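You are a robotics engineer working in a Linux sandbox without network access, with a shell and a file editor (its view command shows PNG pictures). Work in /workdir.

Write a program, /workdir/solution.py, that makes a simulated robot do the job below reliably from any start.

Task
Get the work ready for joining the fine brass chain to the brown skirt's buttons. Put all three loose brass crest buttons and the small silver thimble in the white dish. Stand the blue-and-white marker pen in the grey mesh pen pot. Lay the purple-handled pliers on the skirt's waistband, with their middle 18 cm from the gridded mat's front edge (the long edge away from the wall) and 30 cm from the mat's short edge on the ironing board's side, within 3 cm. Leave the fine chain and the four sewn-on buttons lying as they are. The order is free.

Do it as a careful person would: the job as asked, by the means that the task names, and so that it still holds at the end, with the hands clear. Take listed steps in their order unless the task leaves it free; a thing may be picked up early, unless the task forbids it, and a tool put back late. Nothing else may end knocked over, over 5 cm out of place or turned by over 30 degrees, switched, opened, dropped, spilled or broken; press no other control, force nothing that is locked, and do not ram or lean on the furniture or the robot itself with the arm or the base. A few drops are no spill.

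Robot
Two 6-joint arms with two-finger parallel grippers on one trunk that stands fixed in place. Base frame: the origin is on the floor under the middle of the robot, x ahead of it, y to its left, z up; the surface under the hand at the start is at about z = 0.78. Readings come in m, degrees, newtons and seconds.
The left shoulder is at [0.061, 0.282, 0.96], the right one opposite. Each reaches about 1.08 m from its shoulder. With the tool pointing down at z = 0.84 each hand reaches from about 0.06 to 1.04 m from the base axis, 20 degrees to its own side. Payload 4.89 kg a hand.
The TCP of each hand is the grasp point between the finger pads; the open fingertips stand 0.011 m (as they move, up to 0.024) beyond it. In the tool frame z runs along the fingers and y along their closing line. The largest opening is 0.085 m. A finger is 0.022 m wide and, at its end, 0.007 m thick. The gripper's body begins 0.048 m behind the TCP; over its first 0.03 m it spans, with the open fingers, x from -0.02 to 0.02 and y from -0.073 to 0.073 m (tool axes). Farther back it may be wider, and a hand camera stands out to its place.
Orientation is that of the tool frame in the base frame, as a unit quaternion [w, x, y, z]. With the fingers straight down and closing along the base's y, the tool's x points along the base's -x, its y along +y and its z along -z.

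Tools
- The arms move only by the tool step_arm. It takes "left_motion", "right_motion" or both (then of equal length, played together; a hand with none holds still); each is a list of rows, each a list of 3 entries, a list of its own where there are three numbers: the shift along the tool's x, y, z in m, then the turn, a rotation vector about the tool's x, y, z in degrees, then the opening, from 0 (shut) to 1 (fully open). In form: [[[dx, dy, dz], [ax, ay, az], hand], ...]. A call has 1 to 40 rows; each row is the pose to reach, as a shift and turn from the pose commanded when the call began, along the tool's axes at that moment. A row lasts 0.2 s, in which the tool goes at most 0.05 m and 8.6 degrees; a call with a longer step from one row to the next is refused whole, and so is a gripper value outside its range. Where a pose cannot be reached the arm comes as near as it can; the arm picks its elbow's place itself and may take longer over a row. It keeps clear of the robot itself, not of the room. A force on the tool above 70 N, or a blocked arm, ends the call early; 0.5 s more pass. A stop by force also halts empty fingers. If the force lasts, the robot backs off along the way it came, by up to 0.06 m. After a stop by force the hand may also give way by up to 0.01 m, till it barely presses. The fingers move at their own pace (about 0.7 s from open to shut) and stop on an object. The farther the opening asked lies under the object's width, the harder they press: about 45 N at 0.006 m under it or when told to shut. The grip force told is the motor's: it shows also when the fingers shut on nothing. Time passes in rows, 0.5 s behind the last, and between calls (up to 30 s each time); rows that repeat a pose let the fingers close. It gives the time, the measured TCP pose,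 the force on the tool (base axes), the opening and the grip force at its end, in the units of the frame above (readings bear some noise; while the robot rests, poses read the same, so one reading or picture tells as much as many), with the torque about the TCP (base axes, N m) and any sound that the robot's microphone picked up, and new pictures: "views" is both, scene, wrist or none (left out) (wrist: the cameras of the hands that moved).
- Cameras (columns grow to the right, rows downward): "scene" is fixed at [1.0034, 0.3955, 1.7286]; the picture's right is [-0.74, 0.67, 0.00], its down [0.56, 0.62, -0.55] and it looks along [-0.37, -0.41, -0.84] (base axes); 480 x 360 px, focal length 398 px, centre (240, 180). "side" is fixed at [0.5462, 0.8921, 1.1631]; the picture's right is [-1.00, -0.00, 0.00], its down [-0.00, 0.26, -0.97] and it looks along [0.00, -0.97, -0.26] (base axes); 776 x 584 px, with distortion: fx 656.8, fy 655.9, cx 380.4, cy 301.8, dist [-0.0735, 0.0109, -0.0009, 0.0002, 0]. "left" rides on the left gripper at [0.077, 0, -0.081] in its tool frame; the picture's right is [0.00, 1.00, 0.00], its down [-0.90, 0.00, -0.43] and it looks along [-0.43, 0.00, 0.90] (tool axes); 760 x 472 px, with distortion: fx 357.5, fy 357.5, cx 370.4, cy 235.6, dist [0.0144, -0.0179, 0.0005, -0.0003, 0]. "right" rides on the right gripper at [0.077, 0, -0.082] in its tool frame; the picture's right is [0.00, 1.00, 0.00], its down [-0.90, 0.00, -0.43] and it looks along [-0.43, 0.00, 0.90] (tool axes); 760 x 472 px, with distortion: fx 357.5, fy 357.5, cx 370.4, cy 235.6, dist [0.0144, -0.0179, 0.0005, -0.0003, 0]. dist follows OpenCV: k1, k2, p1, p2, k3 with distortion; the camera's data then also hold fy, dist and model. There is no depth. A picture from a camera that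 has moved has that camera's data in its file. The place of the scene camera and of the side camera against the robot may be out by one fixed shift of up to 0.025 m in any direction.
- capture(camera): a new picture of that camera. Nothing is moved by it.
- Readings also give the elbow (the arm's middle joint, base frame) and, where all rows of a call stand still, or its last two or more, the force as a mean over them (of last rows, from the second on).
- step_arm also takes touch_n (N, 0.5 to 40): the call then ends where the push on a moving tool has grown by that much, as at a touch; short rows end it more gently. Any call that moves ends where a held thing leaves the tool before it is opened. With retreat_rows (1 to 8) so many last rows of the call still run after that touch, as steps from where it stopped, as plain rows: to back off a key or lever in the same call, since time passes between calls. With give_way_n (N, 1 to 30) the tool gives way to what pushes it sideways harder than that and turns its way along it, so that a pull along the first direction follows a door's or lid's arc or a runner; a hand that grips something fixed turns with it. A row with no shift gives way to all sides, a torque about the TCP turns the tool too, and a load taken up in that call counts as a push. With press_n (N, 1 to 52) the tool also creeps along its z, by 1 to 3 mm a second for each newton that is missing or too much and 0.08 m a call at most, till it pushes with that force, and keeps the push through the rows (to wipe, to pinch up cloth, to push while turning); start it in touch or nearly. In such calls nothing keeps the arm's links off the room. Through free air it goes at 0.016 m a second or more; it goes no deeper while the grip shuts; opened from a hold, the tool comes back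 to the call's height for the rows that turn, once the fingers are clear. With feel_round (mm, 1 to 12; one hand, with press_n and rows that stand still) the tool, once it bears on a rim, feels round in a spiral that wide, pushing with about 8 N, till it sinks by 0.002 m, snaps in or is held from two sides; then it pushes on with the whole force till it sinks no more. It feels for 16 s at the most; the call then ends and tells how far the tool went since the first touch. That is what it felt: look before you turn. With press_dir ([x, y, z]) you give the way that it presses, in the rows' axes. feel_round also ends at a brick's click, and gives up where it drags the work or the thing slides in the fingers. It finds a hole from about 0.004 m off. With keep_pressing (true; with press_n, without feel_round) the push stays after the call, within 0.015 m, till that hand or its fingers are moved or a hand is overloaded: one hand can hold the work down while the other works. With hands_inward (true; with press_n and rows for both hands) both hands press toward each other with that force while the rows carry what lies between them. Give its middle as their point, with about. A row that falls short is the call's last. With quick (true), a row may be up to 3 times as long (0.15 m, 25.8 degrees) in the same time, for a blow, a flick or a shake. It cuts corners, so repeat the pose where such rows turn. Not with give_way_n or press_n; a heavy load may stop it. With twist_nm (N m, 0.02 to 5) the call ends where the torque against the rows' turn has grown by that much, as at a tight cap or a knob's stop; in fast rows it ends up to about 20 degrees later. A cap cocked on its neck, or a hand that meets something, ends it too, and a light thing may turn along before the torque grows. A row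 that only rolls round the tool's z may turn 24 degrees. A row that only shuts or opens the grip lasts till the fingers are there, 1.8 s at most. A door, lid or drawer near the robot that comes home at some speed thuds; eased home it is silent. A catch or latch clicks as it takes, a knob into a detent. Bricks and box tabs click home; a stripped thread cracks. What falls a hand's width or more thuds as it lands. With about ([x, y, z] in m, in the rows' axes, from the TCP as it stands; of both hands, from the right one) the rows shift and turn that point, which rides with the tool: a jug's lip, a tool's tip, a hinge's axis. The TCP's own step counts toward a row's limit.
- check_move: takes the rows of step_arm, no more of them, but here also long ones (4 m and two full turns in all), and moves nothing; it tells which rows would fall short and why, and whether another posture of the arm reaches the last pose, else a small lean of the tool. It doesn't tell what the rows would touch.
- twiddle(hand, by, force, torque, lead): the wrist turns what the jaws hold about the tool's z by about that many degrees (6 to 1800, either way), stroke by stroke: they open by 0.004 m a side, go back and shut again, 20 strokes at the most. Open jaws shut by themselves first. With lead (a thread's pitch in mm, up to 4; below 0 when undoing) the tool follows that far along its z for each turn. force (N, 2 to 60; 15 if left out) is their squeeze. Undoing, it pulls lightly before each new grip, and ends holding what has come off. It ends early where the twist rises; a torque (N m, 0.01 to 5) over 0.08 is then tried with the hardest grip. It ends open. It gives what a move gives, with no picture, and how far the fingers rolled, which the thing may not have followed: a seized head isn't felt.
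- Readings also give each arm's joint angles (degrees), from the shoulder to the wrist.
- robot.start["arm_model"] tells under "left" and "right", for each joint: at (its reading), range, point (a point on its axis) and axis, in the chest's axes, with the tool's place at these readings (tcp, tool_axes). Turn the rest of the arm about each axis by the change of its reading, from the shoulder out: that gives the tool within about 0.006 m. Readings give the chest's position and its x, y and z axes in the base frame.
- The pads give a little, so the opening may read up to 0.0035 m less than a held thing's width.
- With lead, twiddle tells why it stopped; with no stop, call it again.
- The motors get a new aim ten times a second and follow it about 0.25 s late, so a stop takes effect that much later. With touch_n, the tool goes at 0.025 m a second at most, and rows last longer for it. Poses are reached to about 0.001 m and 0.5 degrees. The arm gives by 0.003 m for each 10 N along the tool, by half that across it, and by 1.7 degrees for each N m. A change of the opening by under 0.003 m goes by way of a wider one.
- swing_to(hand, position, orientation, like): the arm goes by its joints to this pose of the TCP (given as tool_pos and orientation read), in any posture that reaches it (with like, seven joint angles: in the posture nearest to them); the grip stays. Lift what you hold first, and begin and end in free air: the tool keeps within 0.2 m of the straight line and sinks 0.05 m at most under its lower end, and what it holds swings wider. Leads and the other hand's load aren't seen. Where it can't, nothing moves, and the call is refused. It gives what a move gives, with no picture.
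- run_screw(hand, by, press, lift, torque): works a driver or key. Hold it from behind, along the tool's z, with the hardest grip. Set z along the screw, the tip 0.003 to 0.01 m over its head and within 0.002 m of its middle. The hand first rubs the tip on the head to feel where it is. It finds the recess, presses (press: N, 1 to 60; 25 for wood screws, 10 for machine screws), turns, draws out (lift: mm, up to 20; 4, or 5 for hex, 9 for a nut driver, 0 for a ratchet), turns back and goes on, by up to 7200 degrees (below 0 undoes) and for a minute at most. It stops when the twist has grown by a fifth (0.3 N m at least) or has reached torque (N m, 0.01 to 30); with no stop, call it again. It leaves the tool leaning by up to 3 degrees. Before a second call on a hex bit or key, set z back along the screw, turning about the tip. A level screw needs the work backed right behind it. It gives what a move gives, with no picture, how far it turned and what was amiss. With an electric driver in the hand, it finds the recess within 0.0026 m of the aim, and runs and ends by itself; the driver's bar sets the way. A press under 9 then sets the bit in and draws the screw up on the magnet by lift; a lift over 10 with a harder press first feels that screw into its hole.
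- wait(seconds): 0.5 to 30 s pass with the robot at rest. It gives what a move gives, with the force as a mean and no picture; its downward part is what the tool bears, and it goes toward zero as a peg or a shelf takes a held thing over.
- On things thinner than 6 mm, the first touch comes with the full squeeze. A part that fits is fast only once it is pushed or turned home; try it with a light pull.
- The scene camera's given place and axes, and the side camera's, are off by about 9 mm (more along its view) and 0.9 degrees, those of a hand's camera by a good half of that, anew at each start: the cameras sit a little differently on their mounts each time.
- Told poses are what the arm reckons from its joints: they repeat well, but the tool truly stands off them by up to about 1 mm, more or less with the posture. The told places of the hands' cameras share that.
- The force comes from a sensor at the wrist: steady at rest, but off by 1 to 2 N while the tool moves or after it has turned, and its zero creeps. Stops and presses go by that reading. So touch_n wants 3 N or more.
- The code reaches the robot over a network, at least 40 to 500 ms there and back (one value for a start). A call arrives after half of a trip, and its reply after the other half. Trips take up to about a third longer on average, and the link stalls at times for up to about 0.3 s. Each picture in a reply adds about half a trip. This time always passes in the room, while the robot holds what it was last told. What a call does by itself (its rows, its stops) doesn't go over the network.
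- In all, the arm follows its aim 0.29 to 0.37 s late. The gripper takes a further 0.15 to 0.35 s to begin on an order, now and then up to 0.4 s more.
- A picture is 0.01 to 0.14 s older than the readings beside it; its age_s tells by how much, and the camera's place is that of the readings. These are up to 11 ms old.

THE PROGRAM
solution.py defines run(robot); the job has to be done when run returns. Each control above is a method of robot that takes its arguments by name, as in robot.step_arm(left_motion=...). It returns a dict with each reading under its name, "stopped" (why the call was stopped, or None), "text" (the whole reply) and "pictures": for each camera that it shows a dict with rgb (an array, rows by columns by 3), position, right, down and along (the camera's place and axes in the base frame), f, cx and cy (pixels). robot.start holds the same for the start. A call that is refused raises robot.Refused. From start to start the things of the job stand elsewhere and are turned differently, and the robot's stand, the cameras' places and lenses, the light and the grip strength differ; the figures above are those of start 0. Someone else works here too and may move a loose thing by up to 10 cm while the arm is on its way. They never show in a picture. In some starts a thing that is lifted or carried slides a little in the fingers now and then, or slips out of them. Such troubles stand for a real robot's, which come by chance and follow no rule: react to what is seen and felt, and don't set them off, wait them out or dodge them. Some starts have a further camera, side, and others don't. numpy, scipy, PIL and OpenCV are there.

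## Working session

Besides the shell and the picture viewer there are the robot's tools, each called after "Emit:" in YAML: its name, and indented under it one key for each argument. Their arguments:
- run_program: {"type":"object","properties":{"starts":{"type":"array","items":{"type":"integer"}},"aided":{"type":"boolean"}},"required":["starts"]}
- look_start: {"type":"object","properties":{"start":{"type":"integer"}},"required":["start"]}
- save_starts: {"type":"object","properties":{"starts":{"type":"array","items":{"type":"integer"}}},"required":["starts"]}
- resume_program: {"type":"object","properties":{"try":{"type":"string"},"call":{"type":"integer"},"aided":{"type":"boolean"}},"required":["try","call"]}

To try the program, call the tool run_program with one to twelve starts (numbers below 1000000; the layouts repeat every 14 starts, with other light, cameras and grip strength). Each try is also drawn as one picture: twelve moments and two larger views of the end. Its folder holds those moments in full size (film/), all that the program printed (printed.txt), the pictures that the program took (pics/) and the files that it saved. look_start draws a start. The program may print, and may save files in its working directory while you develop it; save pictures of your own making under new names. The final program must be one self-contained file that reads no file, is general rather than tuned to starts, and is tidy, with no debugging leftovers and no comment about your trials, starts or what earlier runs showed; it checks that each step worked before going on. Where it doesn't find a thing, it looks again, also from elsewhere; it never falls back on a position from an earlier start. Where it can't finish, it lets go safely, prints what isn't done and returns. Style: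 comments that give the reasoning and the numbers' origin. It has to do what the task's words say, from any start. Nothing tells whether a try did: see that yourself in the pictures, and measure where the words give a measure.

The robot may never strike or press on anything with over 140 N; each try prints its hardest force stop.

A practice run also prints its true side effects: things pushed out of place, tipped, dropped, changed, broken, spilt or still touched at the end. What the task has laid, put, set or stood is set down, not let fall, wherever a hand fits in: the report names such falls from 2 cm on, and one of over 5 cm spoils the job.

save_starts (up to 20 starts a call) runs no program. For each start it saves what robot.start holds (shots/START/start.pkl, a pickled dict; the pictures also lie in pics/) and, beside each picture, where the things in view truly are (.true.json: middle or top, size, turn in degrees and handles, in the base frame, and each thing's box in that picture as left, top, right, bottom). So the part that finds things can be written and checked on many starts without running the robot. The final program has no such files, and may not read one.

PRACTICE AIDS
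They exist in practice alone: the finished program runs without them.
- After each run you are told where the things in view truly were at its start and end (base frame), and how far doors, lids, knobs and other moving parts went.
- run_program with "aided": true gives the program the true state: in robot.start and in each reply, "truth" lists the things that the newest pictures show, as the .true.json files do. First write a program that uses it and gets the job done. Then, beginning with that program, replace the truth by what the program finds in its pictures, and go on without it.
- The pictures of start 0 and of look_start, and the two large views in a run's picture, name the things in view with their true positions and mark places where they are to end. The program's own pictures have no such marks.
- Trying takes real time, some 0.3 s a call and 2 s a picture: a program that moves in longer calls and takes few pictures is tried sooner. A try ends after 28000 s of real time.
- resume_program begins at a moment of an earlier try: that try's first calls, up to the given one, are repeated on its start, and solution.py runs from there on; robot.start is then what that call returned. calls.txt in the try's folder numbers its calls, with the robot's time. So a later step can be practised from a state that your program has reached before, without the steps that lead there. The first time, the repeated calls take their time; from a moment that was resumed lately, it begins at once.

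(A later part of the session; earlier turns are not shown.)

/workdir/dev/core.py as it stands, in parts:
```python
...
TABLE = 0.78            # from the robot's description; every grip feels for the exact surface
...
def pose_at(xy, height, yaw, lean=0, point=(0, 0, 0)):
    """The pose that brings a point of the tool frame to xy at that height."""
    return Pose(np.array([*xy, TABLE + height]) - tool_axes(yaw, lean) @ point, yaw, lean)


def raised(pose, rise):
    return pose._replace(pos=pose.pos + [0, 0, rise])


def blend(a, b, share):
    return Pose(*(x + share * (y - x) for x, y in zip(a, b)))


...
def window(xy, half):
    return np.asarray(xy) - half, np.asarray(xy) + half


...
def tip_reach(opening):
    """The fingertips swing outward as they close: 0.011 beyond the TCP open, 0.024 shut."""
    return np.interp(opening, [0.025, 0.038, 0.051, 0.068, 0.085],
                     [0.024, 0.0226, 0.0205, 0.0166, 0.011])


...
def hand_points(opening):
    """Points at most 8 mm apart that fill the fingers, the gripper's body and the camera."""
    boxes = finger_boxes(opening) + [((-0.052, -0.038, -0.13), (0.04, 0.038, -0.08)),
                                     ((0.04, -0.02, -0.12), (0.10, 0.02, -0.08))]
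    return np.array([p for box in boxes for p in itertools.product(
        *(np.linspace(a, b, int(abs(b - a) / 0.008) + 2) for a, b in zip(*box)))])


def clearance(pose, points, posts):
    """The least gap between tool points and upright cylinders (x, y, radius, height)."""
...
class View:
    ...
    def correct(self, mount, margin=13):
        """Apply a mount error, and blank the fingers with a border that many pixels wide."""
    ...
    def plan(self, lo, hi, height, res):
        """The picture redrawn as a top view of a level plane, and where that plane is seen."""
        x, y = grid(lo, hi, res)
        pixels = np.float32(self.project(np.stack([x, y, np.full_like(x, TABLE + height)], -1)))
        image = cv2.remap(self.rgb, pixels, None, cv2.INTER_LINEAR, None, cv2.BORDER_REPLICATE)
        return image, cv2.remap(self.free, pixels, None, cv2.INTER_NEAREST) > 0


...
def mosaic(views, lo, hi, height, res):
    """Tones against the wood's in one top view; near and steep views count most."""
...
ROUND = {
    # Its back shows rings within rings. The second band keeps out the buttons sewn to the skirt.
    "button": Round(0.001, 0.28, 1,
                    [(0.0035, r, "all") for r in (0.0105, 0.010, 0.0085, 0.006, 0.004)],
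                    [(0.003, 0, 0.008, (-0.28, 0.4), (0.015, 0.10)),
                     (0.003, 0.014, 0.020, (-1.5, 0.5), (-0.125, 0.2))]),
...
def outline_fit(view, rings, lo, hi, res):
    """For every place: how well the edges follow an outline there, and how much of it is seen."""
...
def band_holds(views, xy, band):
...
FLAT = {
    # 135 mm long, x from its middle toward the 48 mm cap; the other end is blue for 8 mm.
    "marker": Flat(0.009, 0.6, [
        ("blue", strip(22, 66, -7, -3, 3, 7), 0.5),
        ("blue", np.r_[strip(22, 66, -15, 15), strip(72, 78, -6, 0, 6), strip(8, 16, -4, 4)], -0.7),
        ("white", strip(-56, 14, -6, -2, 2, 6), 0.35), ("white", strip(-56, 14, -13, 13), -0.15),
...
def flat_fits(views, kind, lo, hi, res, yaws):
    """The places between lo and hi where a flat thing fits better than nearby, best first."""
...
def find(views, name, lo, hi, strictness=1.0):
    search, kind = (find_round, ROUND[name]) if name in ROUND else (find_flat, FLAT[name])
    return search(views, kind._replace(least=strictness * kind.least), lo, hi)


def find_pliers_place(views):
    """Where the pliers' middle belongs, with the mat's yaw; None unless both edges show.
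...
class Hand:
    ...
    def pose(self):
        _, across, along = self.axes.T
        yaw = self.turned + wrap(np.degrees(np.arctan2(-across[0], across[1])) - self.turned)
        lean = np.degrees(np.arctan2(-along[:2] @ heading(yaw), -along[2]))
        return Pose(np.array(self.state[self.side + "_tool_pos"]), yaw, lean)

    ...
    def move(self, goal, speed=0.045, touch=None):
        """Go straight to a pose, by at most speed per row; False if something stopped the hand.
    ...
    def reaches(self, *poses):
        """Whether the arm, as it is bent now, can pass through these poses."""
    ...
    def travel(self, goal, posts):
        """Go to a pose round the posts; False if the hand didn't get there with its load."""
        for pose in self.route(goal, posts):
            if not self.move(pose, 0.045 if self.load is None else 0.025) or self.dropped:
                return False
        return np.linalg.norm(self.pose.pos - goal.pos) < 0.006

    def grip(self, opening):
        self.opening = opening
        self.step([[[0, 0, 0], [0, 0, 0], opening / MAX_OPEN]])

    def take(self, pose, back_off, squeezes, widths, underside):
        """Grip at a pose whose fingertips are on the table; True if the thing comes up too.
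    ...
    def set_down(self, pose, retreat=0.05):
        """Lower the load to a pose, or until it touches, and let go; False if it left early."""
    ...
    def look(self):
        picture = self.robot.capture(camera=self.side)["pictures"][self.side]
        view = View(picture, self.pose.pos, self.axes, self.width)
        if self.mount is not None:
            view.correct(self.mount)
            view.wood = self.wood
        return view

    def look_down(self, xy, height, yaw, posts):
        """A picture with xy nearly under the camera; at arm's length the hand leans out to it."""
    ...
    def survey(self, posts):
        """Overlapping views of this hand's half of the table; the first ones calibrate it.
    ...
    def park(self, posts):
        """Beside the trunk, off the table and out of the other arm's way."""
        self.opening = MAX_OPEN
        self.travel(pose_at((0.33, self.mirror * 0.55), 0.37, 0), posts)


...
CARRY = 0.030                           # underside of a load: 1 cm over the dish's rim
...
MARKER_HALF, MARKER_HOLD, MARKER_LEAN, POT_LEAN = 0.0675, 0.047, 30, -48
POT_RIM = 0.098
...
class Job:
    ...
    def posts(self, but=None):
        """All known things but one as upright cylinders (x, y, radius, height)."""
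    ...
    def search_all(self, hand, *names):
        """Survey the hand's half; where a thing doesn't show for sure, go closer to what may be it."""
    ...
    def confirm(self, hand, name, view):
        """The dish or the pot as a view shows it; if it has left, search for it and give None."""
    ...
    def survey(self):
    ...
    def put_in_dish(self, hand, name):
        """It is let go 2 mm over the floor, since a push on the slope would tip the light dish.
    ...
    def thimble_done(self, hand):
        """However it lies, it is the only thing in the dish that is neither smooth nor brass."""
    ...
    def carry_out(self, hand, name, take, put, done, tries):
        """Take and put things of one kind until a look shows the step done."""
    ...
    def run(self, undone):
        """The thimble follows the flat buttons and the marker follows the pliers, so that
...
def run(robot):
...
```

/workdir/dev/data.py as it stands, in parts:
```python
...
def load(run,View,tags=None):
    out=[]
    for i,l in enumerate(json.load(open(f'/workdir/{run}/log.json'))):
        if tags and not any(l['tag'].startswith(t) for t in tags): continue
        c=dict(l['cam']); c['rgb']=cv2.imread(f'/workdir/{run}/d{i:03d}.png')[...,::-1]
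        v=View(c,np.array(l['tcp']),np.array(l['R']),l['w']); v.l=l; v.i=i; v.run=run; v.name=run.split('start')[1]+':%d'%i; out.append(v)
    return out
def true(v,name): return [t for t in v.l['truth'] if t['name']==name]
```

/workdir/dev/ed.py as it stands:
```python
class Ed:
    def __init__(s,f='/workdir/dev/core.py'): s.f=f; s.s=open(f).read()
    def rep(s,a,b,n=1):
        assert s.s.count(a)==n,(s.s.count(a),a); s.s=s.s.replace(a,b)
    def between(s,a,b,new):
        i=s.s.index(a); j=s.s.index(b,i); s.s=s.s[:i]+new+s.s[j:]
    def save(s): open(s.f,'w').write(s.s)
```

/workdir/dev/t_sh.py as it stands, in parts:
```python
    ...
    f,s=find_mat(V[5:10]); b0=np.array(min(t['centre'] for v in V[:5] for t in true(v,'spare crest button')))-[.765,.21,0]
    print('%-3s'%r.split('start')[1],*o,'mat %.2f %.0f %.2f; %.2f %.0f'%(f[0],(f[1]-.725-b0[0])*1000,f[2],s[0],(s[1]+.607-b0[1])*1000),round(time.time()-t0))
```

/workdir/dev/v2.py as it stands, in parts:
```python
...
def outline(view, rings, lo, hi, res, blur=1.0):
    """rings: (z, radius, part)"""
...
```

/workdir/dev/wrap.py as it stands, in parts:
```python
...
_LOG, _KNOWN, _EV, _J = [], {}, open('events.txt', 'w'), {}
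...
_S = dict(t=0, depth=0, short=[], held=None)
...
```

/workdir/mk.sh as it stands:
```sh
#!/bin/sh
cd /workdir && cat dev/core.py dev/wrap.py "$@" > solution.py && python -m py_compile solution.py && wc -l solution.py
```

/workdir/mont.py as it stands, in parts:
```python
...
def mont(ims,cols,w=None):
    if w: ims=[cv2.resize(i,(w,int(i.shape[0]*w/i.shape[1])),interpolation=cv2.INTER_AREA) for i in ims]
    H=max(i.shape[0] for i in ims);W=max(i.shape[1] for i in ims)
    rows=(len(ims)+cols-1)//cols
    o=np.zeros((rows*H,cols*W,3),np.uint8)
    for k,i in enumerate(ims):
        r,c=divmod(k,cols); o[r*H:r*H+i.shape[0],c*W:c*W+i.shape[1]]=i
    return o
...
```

Emit:
run_program:
  starts: [44,45,46]
  aided: true

```text
start 44: the program ran to its end; ended at 873 s after 725 calls; force stops 0; side effects: spare button was dropped, not set down; picture: runs/024_start44/film.png
truly, at the start (base frame, m): spare crest button middle [0.78, 0.25, 0.785], turned -70.0 degrees; white dish middle [0.513, 0.36, 0.79], turned -97.0 degrees; spare crest button middle [0.765, 0.21, 0.785], turned 40.0 degrees; spare crest button middle [0.835, 0.26, 0.785], turned -150.0 degrees; thimble middle [0.529, 0.531, 0.791], turned 100.0 degrees; fabric marker middle [0.57, -0.13, 0.789], turned 161.0 degrees; pen pot middle [0.621, -0.417, 0.829], turned 144.0 degrees; chain-nose pliers middle [0.62, 0.073, 0.784], turned 0.0 degrees; gathered skirt middle [0.992, -0.155, 0.786], its own corners [[0.848, -0.002, 0.789], [0.864, -0.311, 0.788], [1.247, -0.427, 0.783], [1.24, 0.106, 0.783]], 100% lying open; fine brass chain middle [0.918, -0.088, 0.788]
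truly, at the end (base frame, m): spare crest button middle [0.512, 0.376, 0.787], turned -94.0 degrees; white dish middle [0.513, 0.36, 0.79], turned -97.0 degrees; spare crest button middle [0.513, 0.345, 0.787], turned 33.0 degrees; spare crest button middle [0.535, 0.358, 0.795], turned 71.0 degrees; thimble middle [0.495, 0.362, 0.792], turned 152.0 degrees; fabric marker middle [0.57, -0.13, 0.789], turned 161.0 degrees; pen pot middle [0.621, -0.417, 0.829], turned 144.0 degrees; chain-nose pliers middle [0.62, 0.073, 0.784], turned 0.0 degrees; gathered skirt middle [0.992, -0.155, 0.786], its own corners [[0.848, -0.002, 0.789], [0.864, -0.311, 0.788], [1.247, -0.427, 0.783], [1.24, 0.106, 0.783]], 100% lying open; fine brass chain middle [0.918, -0.088, 0.788]; chain-nose pliers grip middle [0.618, 0.094, 0.783], turned to 17.0 degrees (shut 17.0, open 0.0); thread spool middle [0.92, 0.405, 0.801], turned -90.0 degrees; notebook middle [0.87, 0.57, 0.786], turned -84.0 degrees; thread spool middle [0.98, 0.41, 0.801], turned -90.0 degrees
truly, parts that move: chain-nose pliers grip turns from 17 (shut) to 0 (open) degrees: 17 at the start, 17 to 17 on the way, 17 at the end
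False True
ALL g+ [but tilt 180] back near g+ [but tilt 173] back near g+ [but tilt 180] back near g+ [but tilt 180] back near g+ dis+ g+ dis+ g+ STOP(stopped in row 13 (lef) drop drop near drop dis- back near BUT?- ALL BUT?- ALL BUT?- g+ [thi tilt 96] back near g+ [thi tilt 0] back near g+ [thi tilt 0] back near near g+ [thi tilt 96] back near near near near near near g+ dis+ THI?+ t=873

start 45: the program ran to its end; ended at 511 s after 413 calls; force stops 0; side effects: none; picture: runs/024_start45/film.png
truly, at the start (base frame, m): spare crest button middle [0.78, 0.3, 0.785], turned -70.0 degrees; white dish middle [0.554, 0.273, 0.79], turned -140.0 degrees; spare crest button middle [0.765, 0.26, 0.785], turned 40.0 degrees; spare crest button middle [0.835, 0.31, 0.785], turned -150.0 degrees; thimble middle [0.688, 0.483, 0.791], turned 101.0 degrees; fabric marker middle [0.579, -0.11, 0.789], turned 170.0 degrees; pen pot middle [0.512, -0.369, 0.829], turned -10.0 degrees; chain-nose pliers middle [0.628, -0.002, 0.784], turned 0.0 degrees; gathered skirt middle [0.992, -0.105, 0.786], its own corners [[0.848, 0.048, 0.789], [0.864, -0.261, 0.788], [1.247, -0.377, 0.783], [1.24, 0.156, 0.783]], 100% lying open; fine brass chain middle [0.918, -0.038, 0.788]; chain-nose pliers grip middle [0.626, 0.019, 0.783], turned to 17.0 degrees (shut 17.0, open 0.0)
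truly, at the end (base frame, m): spare crest button middle [0.57, 0.273, 0.787], turned -126.0 degrees; white dish middle [0.554, 0.273, 0.79], turned -140.0 degrees; spare crest button middle [0.554, 0.257, 0.787], turned 2.0 degrees; spare crest button middle [0.553, 0.29, 0.787], turned -171.0 degrees; thimble middle [0.671, 0.424, 0.788], turned 92.0 degrees; fabric marker middle [0.579, -0.11, 0.789], turned 170.0 degrees; pen pot middle [0.512, -0.369, 0.829], turned -10.0 degrees; chain-nose pliers middle [0.628, -0.002, 0.784], turned 0.0 degrees; gathered skirt middle [0.992, -0.105, 0.786], its own corners [[0.848, 0.048, 0.789], [0.864, -0.261, 0.788], [1.247, -0.377, 0.783], [1.24, 0.156, 0.783]], 100% lying open; fine brass chain middle [0.918, -0.038, 0.788]; chain-nose pliers grip middle [0.626, 0.019, 0.783], turned to 17.0 degrees (shut 17.0, open 0.0); thread spool middle [0.92, 0.455, 0.801], turned -90.0 degrees; marking chalk middle [0.973, 0.283, 0.786], turned -70.0 degrees
truly, parts that move: chain-nose pliers grip turns from 17 (shut) to 0 (open) degrees: 17 at the start, 17 to 17 on the way, 17 at the end
True True
ALL g+ [but tilt 172] back near g+ [but tilt 180] back near g+ STOP(stopped in row 1 (left) drop [but tilt 180] back near g+ [but tilt 180] back near g+ dis+ g+ dis+ g- g- g- g- g+ dis+ BUT?+ g+ [thi tilt 96] back near THI?+ t=511

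start 46: the program ran to its end; ended at 555 s after 772 calls; force stops 0; side effects: none; picture: runs/024_start46/film.png
truly, at the start (base frame, m): spare crest button middle [0.78, 0.25, 0.785], turned -70.0 degrees; white dish middle [0.62, 0.301, 0.79], turned 178.0 degrees; spare crest button middle [0.765, 0.21, 0.785], turned 40.0 degrees; spare crest button middle [0.835, 0.26, 0.785], turned -150.0 degrees; thimble middle [0.594, 0.074, 0.791], turned -11.0 degrees; fabric marker middle [0.542, -0.274, 0.789], turned -67.0 degrees; pen pot middle [0.647, -0.32, 0.829], turned -101.0 degrees; chain-nose pliers middle [0.636, -0.055, 0.784], turned 0.0 degrees; gathered skirt middle [0.992, -0.155, 0.786], its own corners [[0.848, -0.002, 0.789], [0.864, -0.312, 0.788], [1.247, -0.427, 0.783], [1.24, 0.105, 0.783]], 100% lying open; fine brass chain middle [0.918, -0.088, 0.788]; chain-nose pliers grip middle [0.634, -0.034, 0.783], turned to 17.0 degrees (shut 17.0, open 0.0)
truly, at the end (base frame, m): spare crest button middle [0.636, 0.301, 0.787], turned -69.0 degrees; white dish middle [0.62, 0.301, 0.79], turned 178.0 degrees; spare crest button middle [0.619, 0.284, 0.787], turned 34.0 degrees; spare crest button middle [0.616, 0.315, 0.787], turned -152.0 degrees; thimble middle [0.525, 0.1, 0.788], turned -129.0 degrees; fabric marker middle [0.542, -0.274, 0.789], turned -67.0 degrees; pen pot middle [0.647, -0.32, 0.829], turned -101.0 degrees; chain-nose pliers middle [0.636, -0.055, 0.784], turned 0.0 degrees; gathered skirt middle [0.992, -0.155, 0.786], its own corners [[0.848, -0.002, 0.789], [0.864, -0.312, 0.788], [1.247, -0.427, 0.783], [1.24, 0.105, 0.783]], 100% lying open; fine brass chain middle [0.918, -0.088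, 0.788]; thread spool middle [0.92, 0.405, 0.801], turned -90.0 degrees; notebook middle [0.87, 0.57, 0.786], turned -84.0 degrees; marking chalk middle [0.973, 0.233, 0.786], turned -70.0 degrees; thread spool middle [0.98, 0.41, 0.801], turned -90.0 degrees; chain-nose pliers grip middle [0.634, -0.034, 0.783], turned to 17.0 degrees (shut 17.0, open 0.0)
truly, parts that move: chain-nose pliers grip turns from 17 (shut) to 0 (open) degrees: 17 at the start, 17 to 17 on the way, 17 at the end
True True
ALL g+ [but tilt 180] back near g+ [but tilt 180] back near g+ [but tilt 180] back near g+ [but tilt 180] back near g+ dis+ g+ dis+ BUT?- ALL g+ dis+ BUT?+ g+ [thi tilt 96] back near near near near near THI?+ t=555
```

```bash
cd /workdir; R=runs/024_start; f(){ grep -v -E "^ *[0-9.]+ +(-> )?(note|confirm)" | sed 's/\[P(.*\]//; s/  */ /g' | cut -c1-170; }
echo 44; grep -B6 -A42 STOP ${R}44/events.txt | f
echo 45; grep -E "TRUE|touch|-> take " ${R}45/events.txt | tail -24 | f; cat ${R}44/printed.txt | tail -3
```

```text
44
 395.6 -> take True w=0.0007
 395.6 -> take_button True 
 395.6 put_in_dish l button
 402.4 find dish v37 1
 402.4 search_near l dish [0.5119 0.3599]
 413.7 STOP stopped in row 13 (left hand): the held thing left the tool; the commanded pose is now the P(0.5396,0.3561,0.9907,-10,0)
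 413.7 travel failed P(0.5419,0.3599,0.9900,0,0) P(0.5396,0.3561,0.9907,-10,0) w=0.0000
 418.4 travel failed P(0.5222,0.3881,0.9900,70,0) P(0.5223,0.3887,0.9902,70,0) w=0.0000
 418.4 find dish v40 3 S(0.5124,0.3603,0|0.92)[-0.6, 0.3]
 418.4 -> search_near None 
 422.0 travel failed P(0.4965,0.3603,0.8353,15,0) P(0.4959,0.3599,0.9898,15,0) w=0.0000
 422.0 -> put_in_dish False 
 422.0 put_back l
 422.0 release 0.02
 425.6 -> release None w=0.0202
 425.6 -> put_back None 
 425.6 search_near l button [0.4957 0.3599]
 439.0 find button v43 3 S(0.5135,0.3761,0|0.52)[1.5, 0.1] S(0.5139,0.3446,0|0.49)[0.9, -0.4]
 439.0 -> search_near None 
 439.0 buttons_done l
 439.0 look_in_dish l
 442.4 find dish v44 1 S(0.5120,0.3598,0|0.89)[-1.0, -0.2]
 442.4 find button v44 1 S(0.5128,0.3768,0|0.55)[0.8, 0.8] S(0.5135,0.3453,0|0.49)[0.5, 0.3]
 442.4 -> look_in_dish v44 
 442.4 -> buttons_done False 
 442.4 search_all l button
 476.0 find button v51 7 S(0.5122,0.3757,0|0.47)[0.2, -0.3] S(0.5132,0.3442,0|0.45)[0.2, -0.8]
 476.0 find button v51 7 S(0.5122,0.3757,0|0.47)[0.2, -0.3] S(0.5132,0.3442,0|0.45)[0.2, -0.8]
 476.0 -> search_all [v45 v46 v47 v48..] 
 476.0 buttons_done l
 476.0 look_in_dish l
 488.6 find dish v52 1 S(0.5123,0.3607,0|0.89)[-0.7, 0.7]
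 488.6 find button v52 1 S(0.5142,0.3450,0|0.52)[1.2, -0.0] S(0.5161,0.3765,0|0.49)[4.1, 0.5]
 488.6 -> look_in_dish v52 
 488.6 -> buttons_done False 
 488.6 search_all l button
45
 294.2 TRUE spare crest button [0.772, 0.243, 0.785] -171.0 180 rel=-9
 297.9 touch P(0.7712,0.2424,0.8055,0,-0)
 305.8 -> take True w=0.0011
 329.8 TRUE spare crest button [0.675, 0.289, 0.783] 3.0 180 rel=-6
 333.6 touch P(0.6729,0.2890,0.8030,-3,0)
 341.3 -> take True w=0.0011
 366.9 TRUE spare crest button [0.719, 0.334, 0.783] -128.0 180 rel=-3
 370.8 touch P(0.7172,0.3334,0.8053,49,0)
 378.7 -> take False w=0.0300
 381.4 TRUE spare crest button [0.718, 0.335, 0.783] -127.0 180 rel=4
 384.9 touch P(0.7170,0.3340,0.8055,57,0)
 392.9 -> take False w=0.0300
 396.2 TRUE spare crest button [0.718, 0.335, 0.783] -127.0 180 rel=30
 399.9 touch P(0.7177,0.3335,0.8055,83,-0)
 408.1 -> take False w=0.0300
 412.4 TRUE spare crest button [0.718, 0.335, 0.783] -127.0 180 rel=-25
 416.0 touch P(0.7164,0.3335,0.8053,28,0)
 424.8 -> take False w=0.0300
 428.3 TRUE spare crest button [0.719, 0.335, 0.783] -127.0 180 rel=3
 432.1 touch P(0.7174,0.3340,0.8056,56,0)
 439.3 -> take True w=0.0008
 465.5 TRUE thimble [0.688, 0.483, 0.791] 101.0 0 rel=79
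 469.3 touch P(0.6873,0.4826,0.8017,0,-0)
 475.3 -> take True w=0.0160
False True
ALL g+ [but tilt 180] back near g+ [but tilt 173] back near g+ [but tilt 180] back near g+ [but tilt 180] back near g+ dis+ g+ dis+ g+ STOP(stopped in row 13 (lef) drop drop near drop dis- back near BUT?- ALL BUT?- ALL BUT?- g+ [thi tilt 96] back near g+ [thi tilt 0] back near g+ [thi tilt 0] back near near g+ [thi tilt 96] back near near near near near near g+ dis+ THI?+ t=873
```

```bash
cd /workdir && cat > dev/t_tip.py <<'E'
import sys; sys.path[:0]=['dev','.']
from core import *; from data import *; from mont import mont
ims=[]
for r in sys.argv[1:]:
    for v in load(r,View):
        T=true(v,'thimble')
        if not T or T[0]['tilt']<45 or v.l['held'] or not v.l['mount']: continue
        v.correct(np.array(v.l['mount'])); v.wood=np.array(v.l['wood'])
        c=np.array(T[0]['centre'][:2]); im,seen=v.plan(*window(c,.024),.008,.0004)
        if seen.mean()<.8: continue
        im=np.ascontiguousarray(im[...,::-1]); f=flat_fits([v],FLAT['tipped thimble']._replace(least=0.05),*window(c,.008),.001,range(0,180,6))
        cv2.putText(im,v.name+' %s'%(('%.2f'%f[0].score) if f else '-'),(2,10),0,.35,(255,255,255)); cv2.putText(im,'%.2f %.0f'%(v.pos[2]-TABLE,T[0]['yaw']),(2,116),0,.35,(255,255,255)); ims.append(im)
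print(len(ims)); cv2.imwrite('v/a.png',mont(ims[:66],11))
E
python dev/t_tip.py runs/024_start4?
```

```text
52
```

View /workdir/v/a.png

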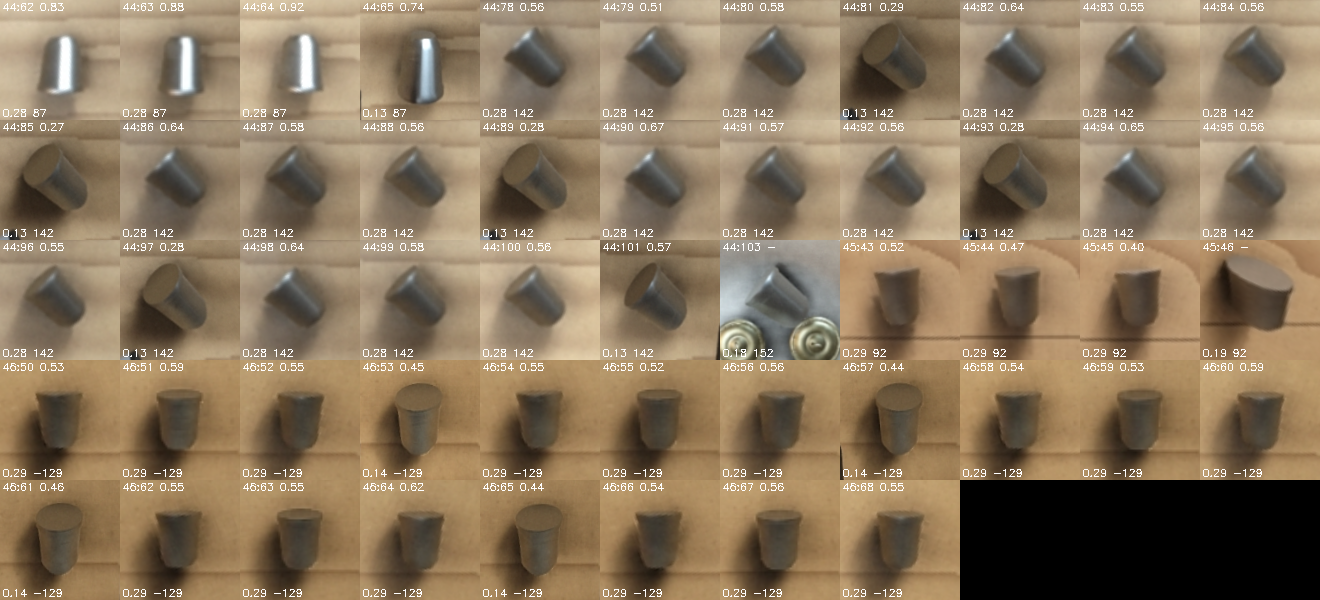

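```bash
cd /workdir && python - <<'E'
import sys; sys.path[:0]=['dev','.']
from core import *; from data import *; from mont import mont
V=load('runs/024_start44',View)
for i in (37,44): 
    v=V[i]; v.correct(np.array(v.l['mount'])); v.wood=np.array(v.l['wood'])
v=V[37]; c=np.array(true(v,'white dish')[0]['centre'][:2]); k=ROUND['dish']
fit,seen=outline_fit(v,k.rings,*window(c,.004),.002); print((fit).max(),seen.max(),band_holds([v],c,k.bands[0]))
print(true(V[44],'spare crest button'))
a=V[37].rgb[...,::-1]; b=V[44].rgb[40:340,220:520,::-1]
cv2.imwrite('v/b.png',mont([a,cv2.resize(b,(472,472))],2))
E
grep -h "find dish" runs/023_start*/events.txt | awk '$5==1' | sed 's/.*|//; s/).*//' | sort | head -30 | tr '\n' ' '
```

```text
0.47750434 0.5416667 True
[{'name': 'spare crest button', 'centre': [0.512, 0.376, 0.787], 'size': [0.021, 0.021, 0.006], 'yaw': -94.0, 'tilt': 180, 'foot_top_z': [0.784, 0.79]}, {'name': 'spare crest button', 'centre': [0.513, 0.345, 0.787], 'size': [0.021, 0.021, 0.006], 'yaw': 33.0, 'tilt': 180, 'foot_top_z': [0.784, 0.79]}, {'name': 'spare crest button', 'centre': [0.535, 0.358, 0.795], 'size': [0.021, 0.021, 0.006], 'yaw': 71.0, 'tilt': 90, 'foot_top_z': [0.78, 0.81]}]
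0.53 0.53 0.54 0.54 0.54 0.54 0.55 0.56 0.57 0.58 0.59 0.59 0.59 0.60 0.61 0.64 0.64 0.65 0.65 0.65 0.65 0.66 0.66 0.67 0.67 0.67 0.68 0.68 0.68 0.68 
```

View /workdir/v/b.png

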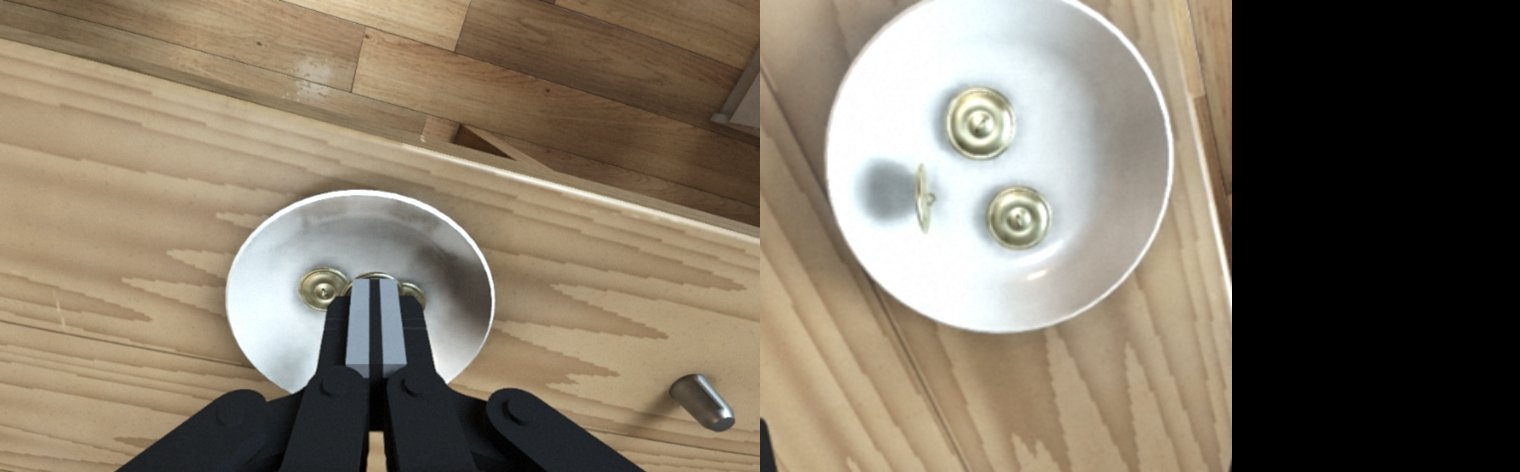

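```bash
cd /workdir && python - <<'E'
import sys; sys.path.insert(0,'/workdir/dev')
from ed import Ed
e=Ed()
e.rep('''    score = np.float32(fit / np.maximum(seen, min(kind.views, len(views))))
''','''    # In a single, close view the fingers may hide half of the outline.
    score = np.float32(fit / np.maximum(seen, kind.views if len(views) > 1 else 0.55))
''')
e.between('''    def confirm(self, hand, name, view):''','''    def survey(self):''','''    def confirm(self, name, view):
        """The dish or the pot as a view shows it; None if it has left, and is to be searched for."""
        self.seen[name] = find([view], name, *window(self.seen[name][0].xy, 0.04))[:1]
        return self.seen[name][0] if self.seen[name] else None

    def has_goal(self, hand, goal):
        """Whether the dish, the pot or the place on the mat is known, after a search if need be."""
        if goal == "mat":
            self.pliers_place = self.pliers_place or find_pliers_place(hand.survey(self.posts()))
            return self.pliers_place is not None
        if not self.seen[goal]:
            self.search_all(hand, goal)
        return bool(self.seen[goal])

''')
e.between('''    def has_goal(self, hand, goal):
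        """Whether the place that a step''','''    def run(self, undone):''','')
e.between('''        for _ in range(3):
            if not self.seen["dish"] or not hand.travel(''','''        if not hand.set_down(pose_at(dish.xy + spot''','''        dish = self.seen["dish"][0]
        for _ in range(2):
            above = pose_at(dish.xy + spot, CARRY, yaw, 0, underside)
            dish = hand.travel(above, self.posts()) and self.confirm("dish", hand.look())
            if not dish:
                return False
            if np.linalg.norm(dish.xy + spot - above.pos[:2]) < 0.008:
                break
''')
e.between('''        for _ in range(3):
            if not self.seen["pot"] or hand.dropped:''','''            xy = self.seen["pot"][0].xy''','''        for _ in range(3):
''')
e.between('''            if not hand.travel(watch, self.posts()):''','''            # Down by touch all the way''','''            pot = hand.travel(watch, self.posts()) and self.confirm("pot", hand.look())
            if not pot or not hand.move(pose_at(pot.xy, POT_RIM + 0.025, yaw, POT_LEAN, foot), 0.025):
                return False
''')
e.rep('''            if not hand.dropped:
                hand.move(raised(hand.pose, 0.06), 0.02)
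        return False
''','''            if hand.dropped or not hand.move(raised(hand.pose, 0.06), 0.02):
                break
        return False
''')
e.rep('''            if not self.seen["dish"]:
                break
''','''            if not self.has_goal(hand, "dish"):
                break
''')
e.rep('dish = self.confirm(hand, "dish", view)','dish = self.confirm("dish", view)')
e.rep('''            if not self.seen["pot"]:
                break
''','''            if not self.has_goal(hand, "pot"):
                break
''')
e.rep('pot = self.confirm(hand, "pot", view)','pot = self.confirm("pot", view)')
e.rep('def carry_out(self, hand, name, take,','def carry_out(self, hand, name, goal, take,')
e.rep('''        for _ in range(tries):
            if not self.seen[name]:
''','''        for _ in range(tries):
            if not self.has_goal(hand, goal):
                return False
            if not self.seen[name]:
''')
e.rep('''        for hand, name, goal, *actions in steps + steps[::-1]:''','''        for hand, name, *step in steps + steps[::-1]:''')
e.rep('''            if self.has_goal(hand, goal) and self.carry_out(hand, name, *actions):''','''            if self.carry_out(hand, name, *step):''')
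e.save()
E
cat > dev/x_tip.py <<'E'


def _run(robot):
    job = Job(robot); H = job.left; job.right.park([])
    rng = np.random.default_rng(int(abs(robot.start['left_tool_pos'][0]) * 1e6))
    job.search_all(H, 'dish', 'button', 'thimble', 'pliers', 'marker')
    def tip_far(xy): return [H.look_down(xy, 0.21, yaw, job.posts()) for yaw in (-70, 0, 70)]
    def tip_close(): return H.look()
    def pick():
        for k in range(3):
            T = _KNOWN['thimble'][0]; c = np.array(T['centre'][:2]); job.seen['thimble'] = []
            if T['centre'][2] < .7: return False
            lying = 45 < T['tilt'] < 135; yaw = 0
            if lying:
                f = flat_fits(tip_far(c + rng.uniform(-.05, .05, 2)), FLAT['tipped thimble']._replace(least=-1), *window(c, .006), .001, range(-90, 90, 6)); yaw = f[0].yaw if f else 60 * k - 60
            H.opening = .04; g = pose_at(c, tip_reach(.04), yaw); H.travel(raised(g, .035), job.posts()); tip_close()
            if H.take(g, .003 if lying else .009, (.025, .010), (.012, .025), np.array([[*c, TABLE]])): return lying + 1
        return False
    for n in range(4):
        r = pick()
        if not r: return
        pts = np.r_[hand_points(.04), H.load.points]; lean = 0 if r == 2 else 75
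        for _ in range(300):
            xy = rng.uniform([0.50, 0.1], [0.80 if n == 2 else 0.68, 0.45]); q = pose_at(xy, 0.036, rng.uniform(-80, 80), lean); flat = pose_at(xy, .05, q.yaw, 0)
            if all(clearance(raised(blend(flat, q, s), -.02), pts, job.posts()) > .02 for s in (0, .5, 1)) and H.reaches(flat, q): break
        if n == 3:
            if r == 2: job.put_in_dish(H, 'thimble'); job.thimble_done(H); H.move(H.pose._replace(yaw=H.pose.yaw * .2 - 30)); job.thimble_done(H)
            H.survey(job.posts()) if r != 2 else None
            break
        H.travel(flat, job.posts()); H.move(q); H.grip(.04); H.load = None; H.move(raised(H.pose, .03)); H.move(raised(flat, .05)); H.look()
        _S['short'].append('tilt%s' % _KNOWN['thimble'][0]['tilt'])
        if n == 1: H.survey(job.posts())
E
./mk.sh dev/x_tip.py
```

```text
1223 solution.py
```

Emit:
run_program:
  starts: [37,38,39,40,41,43]
  aided: true

```text
start 37: the program ran to its end; ended at 310 s after 152 calls; force stops 0; side effects: none; picture: runs/025_start37/film.png
truly, at the start (base frame, m): spare crest button middle [0.78, 0.25, 0.785], turned -70.0 degrees; white dish middle [0.508, 0.321, 0.79], turned -100.0 degrees; spare crest button middle [0.765, 0.21, 0.785], turned 40.0 degrees; spare crest button middle [0.835, 0.26, 0.785], turned -150.0 degrees; thimble middle [0.57, 0.436, 0.791], turned -6.0 degrees; fabric marker middle [0.609, -0.101, 0.789], turned 13.0 degrees; pen pot middle [0.586, -0.281, 0.829], turned 10.0 degrees; chain-nose pliers middle [0.599, 0.016, 0.784], turned 0.0 degrees; gathered skirt middle [0.992, -0.155, 0.786], its own corners [[0.848, -0.002, 0.789], [0.864, -0.311, 0.788], [1.247, -0.427, 0.783], [1.24, 0.106, 0.783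]], 100% lying open; fine brass chain middle [0.918, -0.088, 0.788]; chain-nose pliers grip middle [0.597, 0.037, 0.783], turned to 17.0 degrees (shut 17.0, open 0.0)
truly, at the end (base frame, m): spare crest button middle [0.78, 0.25, 0.785], turned -70.0 degrees; white dish middle [0.508, 0.321, 0.79], turned -100.0 degrees; spare crest button middle [0.765, 0.21, 0.785], turned 40.0 degrees; spare crest button middle [0.835, 0.26, 0.785], turned -150.0 degrees; thimble middle [0.508, 0.337, 0.792], turned -180.0 degrees; fabric marker middle [0.609, -0.101, 0.789], turned 13.0 degrees; pen pot middle [0.586, -0.281, 0.829], turned 10.0 degrees; chain-nose pliers middle [0.599, 0.016, 0.784], turned 0.0 degrees; gathered skirt middle [0.992, -0.155, 0.786], its own corners [[0.848, -0.002, 0.789], [0.864, -0.311, 0.788], [1.247, -0.427, 0.783], [1.24, 0.106, 0.783]], 100% lying open; fine brass chain middle [0.918, -0.088, 0.788]; chain-nose pliers grip middle [0.597, 0.037, 0.783], turned to 17.0 degrees (shut 17.0, open 0.0); thread spool middle [0.92, 0.405, 0.801], turned -90.0 degrees; notebook middle [0.87, 0.57, 0.786], turned -84.0 degrees
truly, parts that move: chain-nose pliers grip turns from 17 (shut) to 0 (open) degrees: 17 at the start, 17 to 17 on the way, 17 at the end
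ALL g+ tilt96 g+ tilt96 g+ tilt96 g+ dis+ THI?+ THI?+ t=309

start 38: the program ran to its end; ended at 271 s after 140 calls; force stops 0; side effects: none; picture: runs/025_start38/film.png
truly, at the start (base frame, m): spare crest button middle [0.73, 0.25, 0.785], turned -70.0 degrees; white dish middle [0.519, 0.124, 0.79], turned 80.0 degrees; spare crest button middle [0.715, 0.21, 0.785], turned 40.0 degrees; spare crest button middle [0.785, 0.26, 0.785], turned -150.0 degrees; thimble middle [0.563, 0.281, 0.791], turned -158.0 degrees; fabric marker middle [0.626, -0.185, 0.789], turned -104.0 degrees; pen pot middle [0.436, -0.18, 0.829], turned -3.0 degrees; chain-nose pliers middle [0.571, -0.085, 0.784], turned 0.0 degrees; gathered skirt middle [0.942, -0.155, 0.786], its own corners [[0.798, -0.002, 0.789], [0.814, -0.311, 0.788], [1.197, -0.427, 0.783], [1.19, 0.106, 0.783]], 100% lying open; fine brass chain middle [0.868, -0.088, 0.788]; chain-nose pliers grip middle [0.569, -0.064, 0.783], turned to 17.0 degrees (shut 17.0, open 0.0)
truly, at the end (base frame, m): spare crest button middle [0.73, 0.25, 0.785], turned -70.0 degrees; white dish middle [0.519, 0.124, 0.79], turned 80.0 degrees; spare crest button middle [0.715, 0.21, 0.785], turned 40.0 degrees; spare crest button middle [0.785, 0.26, 0.785], turned -150.0 degrees; thimble middle [0.52, 0.139, 0.792], turned 171.0 degrees; fabric marker middle [0.626, -0.185, 0.789], turned -104.0 degrees; pen pot middle [0.436, -0.18, 0.829], turned -3.0 degrees; chain-nose pliers middle [0.571, -0.085, 0.784], turned 0.0 degrees; gathered skirt middle [0.942, -0.155, 0.786], its own corners [[0.798, -0.002, 0.789], [0.814, -0.311, 0.788], [1.197, -0.427, 0.783], [1.19, 0.106, 0.783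]], 100% lying open; fine brass chain middle [0.868, -0.088, 0.788]; chain-nose pliers grip middle [0.569, -0.064, 0.783], turned to 17.0 degrees (shut 17.0, open 0.0); sewn crest button middle [0.82, -0.111, 0.786], turned -89.0 degrees; sewn crest button middle [0.855, -0.109, 0.786], turned -58.0 degrees; marking chalk middle [0.923, 0.233, 0.786], turned -70.0 degrees; sewn crest button middle [0.827, -0.205, 0.787], turned -93.0 degrees
truly, parts that move: chain-nose pliers grip turns from 17 (shut) to 0 (open) degrees: 17 at the start, 17 to 17 on the way, 17 at the end
ALL g+ tilt96 g+ tilt0 g+ tilt96 g+ dis+ THI?+ THI?+ t=271

start 39: the program ran to its end; ended at 278 s after 175 calls; force stops 0; side effects: none; picture: runs/025_start39/film.png
truly, at the start (base frame, m): spare crest button middle [0.73, 0.2, 0.785], turned -70.0 degrees; white dish middle [0.543, 0.063, 0.79], turned -41.0 degrees; spare crest button middle [0.715, 0.16, 0.785], turned 40.0 degrees; spare crest button middle [0.785, 0.21, 0.785], turned -150.0 degrees; thimble middle [0.624, 0.184, 0.791], turned -34.0 degrees; fabric marker middle [0.598, -0.26, 0.789], turned 129.0 degrees; pen pot middle [0.616, -0.534, 0.829], turned -30.0 degrees; chain-nose pliers middle [0.62, -0.151, 0.784], turned 0.0 degrees; gathered skirt middle [0.942, -0.205, 0.786], its own corners [[0.798, -0.052, 0.789], [0.814, -0.362, 0.788], [1.197, -0.477, 0.783], [1.19, 0.055, 0.783]], 100% lying open; fine brass chain middle [0.868, -0.138, 0.788]; chain-nose pliers grip middle [0.618, -0.13, 0.783], turned to 17.0 degrees (shut 17.0, open 0.0)
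truly, at the end (base frame, m): spare crest button middle [0.73, 0.2, 0.785], turned -70.0 degrees; white dish middle [0.543, 0.063, 0.79], turned -41.0 degrees; spare crest button middle [0.715, 0.16, 0.785], turned 40.0 degrees; spare crest button middle [0.785, 0.21, 0.785], turned -150.0 degrees; thimble middle [0.542, 0.078, 0.792], turned -2.0 degrees; fabric marker middle [0.598, -0.26, 0.789], turned 129.0 degrees; pen pot middle [0.616, -0.534, 0.829], turned -30.0 degrees; chain-nose pliers middle [0.62, -0.151, 0.784], turned 0.0 degrees; gathered skirt middle [0.942, -0.205, 0.786], its own corners [[0.798, -0.052, 0.789], [0.814, -0.362, 0.788], [1.197, -0.477, 0.783], [1.19, 0.055, 0.783]], 100% lying open; fine brass chain middle [0.868, -0.138, 0.788]; chain-nose pliers grip middle [0.618, -0.13, 0.783], turned to 17.0 degrees (shut 17.0, open 0.0); sewn crest button middle [0.82, -0.161, 0.786], turned -89.0 degrees; sewn crest button middle [0.855, -0.16, 0.786], turned -58.0 degrees; marking chalk middle [0.923, 0.183, 0.786], turned -70.0 degrees; sewn crest button middle [0.827, -0.255, 0.787], turned -93.0 degrees; sewn crest button middle [0.861, -0.254, 0.786], turned -97.0 degrees
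truly, parts that move: chain-nose pliers grip turns from 17 (shut) to 0 (open) degrees: 17 at the start, 17 to 17 on the way, 17 at the end
ALL g+ tilt96 g+ tilt96 g- g+ tilt96 g+ dis+ THI?+ THI?+ t=277

start 40: the program ran to its end; ended at 268 s after 161 calls; force stops 0; side effects: none; picture: runs/025_start40/film.png
truly, at the start (base frame, m): spare crest button middle [0.73, 0.2, 0.785], turned -70.0 degrees; white dish middle [0.59, 0.092, 0.79], turned 21.0 degrees; spare crest button middle [0.715, 0.16, 0.785], turned 40.0 degrees; spare crest button middle [0.785, 0.21, 0.785], turned -150.0 degrees; thimble middle [0.531, 0.375, 0.791], turned 169.0 degrees; fabric marker middle [0.481, -0.229, 0.789], turned 13.0 degrees; pen pot middle [0.548, -0.496, 0.829], turned 68.0 degrees; chain-nose pliers middle [0.59, -0.103, 0.784], turned 0.0 degrees; gathered skirt middle [0.942, -0.205, 0.786], its own corners [[0.798, -0.052, 0.789], [0.814, -0.362, 0.788], [1.197, -0.477, 0.783], [1.19, 0.055, 0.783]], 100% lying open; fine brass chain middle [0.868, -0.138, 0.788]; chain-nose pliers grip middle [0.588, -0.082, 0.783], turned to 17.0 degrees (shut 17.0, open 0.0)
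truly, at the end (base frame, m): spare crest button middle [0.73, 0.2, 0.785], turned -70.0 degrees; white dish middle [0.59, 0.092, 0.79], turned 21.0 degrees; spare crest button middle [0.715, 0.16, 0.785], turned 40.0 degrees; spare crest button middle [0.785, 0.21, 0.785], turned -150.0 degrees; thimble middle [0.59, 0.109, 0.792], turned -174.0 degrees; fabric marker middle [0.481, -0.229, 0.789], turned 13.0 degrees; pen pot middle [0.548, -0.496, 0.829], turned 68.0 degrees; chain-nose pliers middle [0.59, -0.103, 0.784], turned 0.0 degrees; gathered skirt middle [0.942, -0.205, 0.786], its own corners [[0.798, -0.052, 0.789], [0.814, -0.362, 0.788], [1.197, -0.477, 0.783], [1.19, 0.055, 0.783]], 100% lying open; fine brass chain middle [0.868, -0.138, 0.788]; chain-nose pliers grip middle [0.588, -0.082, 0.783], turned to 17.0 degrees (shut 17.0, open 0.0); sewn crest button middle [0.82, -0.161, 0.786], turned -89.0 degrees; marking chalk middle [0.923, 0.183, 0.786], turned -70.0 degrees; sewn crest button middle [0.855, -0.16, 0.786], turned -58.0 degrees; thread spool middle [0.87, 0.355, 0.801], turned -90.0 degrees; sewn crest button middle [0.827, -0.255, 0.787], turned -93.0 degrees
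truly, parts that move: chain-nose pliers grip turns from 17 (shut) to 0 (open) degrees: 17 at the start, 17 to 17 on the way, 17 at the end
ALL g- g+ tilt96 g+ tilt96 g+ tilt96 g+ dis+ THI?+ THI?+ t=268

start 41: the program ran to its end; ended at 231 s after 149 calls; force stops 0; side effects: none; picture: runs/025_start41/film.png
truly, at the start (base frame, m): spare crest button middle [0.78, 0.3, 0.785], turned -70.0 degrees; white dish middle [0.603, 0.15, 0.79], turned 139.0 degrees; spare crest button middle [0.765, 0.26, 0.785], turned 40.0 degrees; spare crest button middle [0.835, 0.31, 0.785], turned -150.0 degrees; thimble middle [0.476, 0.35, 0.791], turned 102.0 degrees; fabric marker middle [0.576, -0.128, 0.789], turned -4.0 degrees; pen pot middle [0.546, -0.216, 0.829], turned -37.0 degrees; chain-nose pliers middle [0.584, 0.003, 0.784], turned 0.0 degrees; gathered skirt middle [0.992, -0.105, 0.786], its own corners [[0.848, 0.048, 0.789], [0.864, -0.261, 0.788], [1.247, -0.377, 0.783], [1.24, 0.156, 0.783]], 100% lying open; fine brass chain middle [0.918, -0.038, 0.788]; chain-nose pliers grip middle [0.582, 0.024, 0.783], turned to 17.0 degrees (shut 17.0, open 0.0)
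truly, at the end (base frame, m): spare crest button middle [0.78, 0.3, 0.785], turned -70.0 degrees; white dish middle [0.603, 0.15, 0.79], turned 139.0 degrees; spare crest button middle [0.765, 0.26, 0.785], turned 40.0 degrees; spare crest button middle [0.835, 0.31, 0.785], turned -150.0 degrees; thimble middle [0.604, 0.168, 0.792], turned -142.0 degrees; fabric marker middle [0.576, -0.128, 0.789], turned -4.0 degrees; pen pot middle [0.546, -0.216, 0.829], turned -37.0 degrees; chain-nose pliers middle [0.584, 0.003, 0.784], turned 0.0 degrees; gathered skirt middle [0.992, -0.105, 0.786], its own corners [[0.848, 0.048, 0.789], [0.864, -0.261, 0.788], [1.247, -0.377, 0.783], [1.24, 0.156, 0.783]], 100% lying open; fine brass chain middle [0.918, -0.038, 0.788]; chain-nose pliers grip middle [0.582, 0.024, 0.783], turned to 17.0 degrees (shut 17.0, open 0.0); sewn crest button middle [0.87, -0.061, 0.786], turned -89.0 degrees; sewn crest button middle [0.905, -0.059, 0.786], turned -58.0 degrees; sewn crest button middle [0.877, -0.155, 0.787], turned -93.0 degrees; marking chalk middle [0.973, 0.283, 0.786], turned -70.0 degrees; sewn crest button middle [0.911, -0.154, 0.786], turned -97.0 degrees
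truly, parts that move: chain-nose pliers grip turns from 17 (shut) to 0 (open) degrees: 17 at the start, 17 to 17 on the way, 17 at the end
ALL g+ tilt96 g+ tilt96 g+ tilt96 g+ dis+ THI?+ THI?+ t=231

start 43: the program ran to its end; ended at 248 s after 144 calls; force stops 0; side effects: none; picture: runs/025_start43/film.png
truly, at the start (base frame, m): spare crest button middle [0.78, 0.3, 0.785], turned -70.0 degrees; white dish middle [0.503, 0.199, 0.79], turned -10.0 degrees; spare crest button middle [0.765, 0.26, 0.785], turned 40.0 degrees; spare crest button middle [0.835, 0.31, 0.785], turned -150.0 degrees; thimble middle [0.652, 0.219, 0.791], turned -45.0 degrees; fabric marker middle [0.52, -0.059, 0.789], turned 54.0 degrees; pen pot middle [0.62, -0.459, 0.829], turned -53.0 degrees; chain-nose pliers middle [0.662, 0.099, 0.784], turned 0.0 degrees; gathered skirt middle [0.992, -0.105, 0.786], its own corners [[0.848, 0.048, 0.789], [0.864, -0.262, 0.788], [1.247, -0.377, 0.783], [1.24, 0.155, 0.783]], 100% lying open; fine brass chain middle [0.918, -0.038, 0.788]; chain-nose pliers grip middle [0.66, 0.12, 0.783], turned to 17.0 degrees (shut 17.0, open 0.0)
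truly, at the end (base frame, m): spare crest button middle [0.78, 0.3, 0.785], turned -70.0 degrees; white dish middle [0.503, 0.199, 0.79], turned -10.0 degrees; spare crest button middle [0.765, 0.26, 0.785], turned 40.0 degrees; spare crest button middle [0.835, 0.31, 0.785], turned -150.0 degrees; thimble middle [0.505, 0.216, 0.792], turned 176.0 degrees; fabric marker middle [0.52, -0.059, 0.789], turned 54.0 degrees; pen pot middle [0.62, -0.459, 0.829], turned -53.0 degrees; chain-nose pliers middle [0.662, 0.099, 0.784], turned 0.0 degrees; gathered skirt middle [0.992, -0.105, 0.786], its own corners [[0.848, 0.048, 0.789], [0.864, -0.262, 0.788], [1.247, -0.377, 0.783], [1.24, 0.155, 0.783]], 100% lying open; fine brass chain middle [0.918, -0.038, 0.788]; chain-nose pliers grip middle [0.66, 0.12, 0.783], turned to 17.0 degrees (shut 17.0, open 0.0); sewn crest button middle [0.87, -0.061, 0.786], turned -89.0 degrees
truly, parts that move: chain-nose pliers grip turns from 17 (shut) to 0 (open) degrees: 17 at the start, 17 to 17 on the way, 17 at the end
ALL g+ tilt177 g+ tilt96 g+ tilt96 g+ dis+ THI?+ THI?+ t=248
```

```bash
cd /workdir && cat > dev/t_tip2.py <<'E'
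import sys; sys.path[:0]=['dev','.']
from core import *; from data import *; from mont import mont
G=[]
for r in sorted(glob.glob('runs/02[45]_start*')):
    V=load(r,View); m=next(v for v in V if v.l['mount'])
    i=0
    while i<len(V):
        t=V[i].l['tag']; n=7 if t.startswith('survey') else 3 if t.startswith(('tip_far','search_near')) else 1
        g=V[i:i+n]; i+=n
        for v in g: v.correct(np.array(m.l['mount'])); v.wood=np.float32(m.l['wood'])
        T=[t for v in g for t in true(v,'thimble')]
        if not T or g[0].l['held']: continue
        if n==1 and not t.startswith(('tip_close','approach<take_th')): continue
        c=np.array(T[-1]['centre'][:2]); key=(r,n,tuple(c.round(3)))
        if n!=7 and any(k==key for k,*_ in G): continue
        if n==7 and (T[-1]['tilt']<45 and any(k[:2]==key[:2] for k,*_ in G)): continue
        G.append((key,n,c,T[-1]['tilt'],g))
pickle.dump(G,open('/tmp/tip.pkl','wb')); print(len(G))
ims=[]
for key,n,c,tilt,g in sorted(G,key=lambda x:x[1]):
    if tilt<45: continue
    col,seen=mosaic(g,*window(c,.024),.008,.0004); l=col[...,2]+g[0].wood[2]; w=col[...,0]+g[0].wood[0]; gr=col[...,1]+g[0].wood[1]
    rb=l-gr/3; im=np.uint8(np.clip(np.exp(np.dstack([rb-w/2,rb+gr,rb+w/2]))-8,0,255)); cv2.putText(im,'%s n%d t%d'%(g[0].name,n,tilt),(2,10),0,.33,(255,255,255)); ims.append(im)
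cv2.imwrite('v/a.png',mont(ims,11))
E
python dev/t_tip2.py
```

```text
73
```

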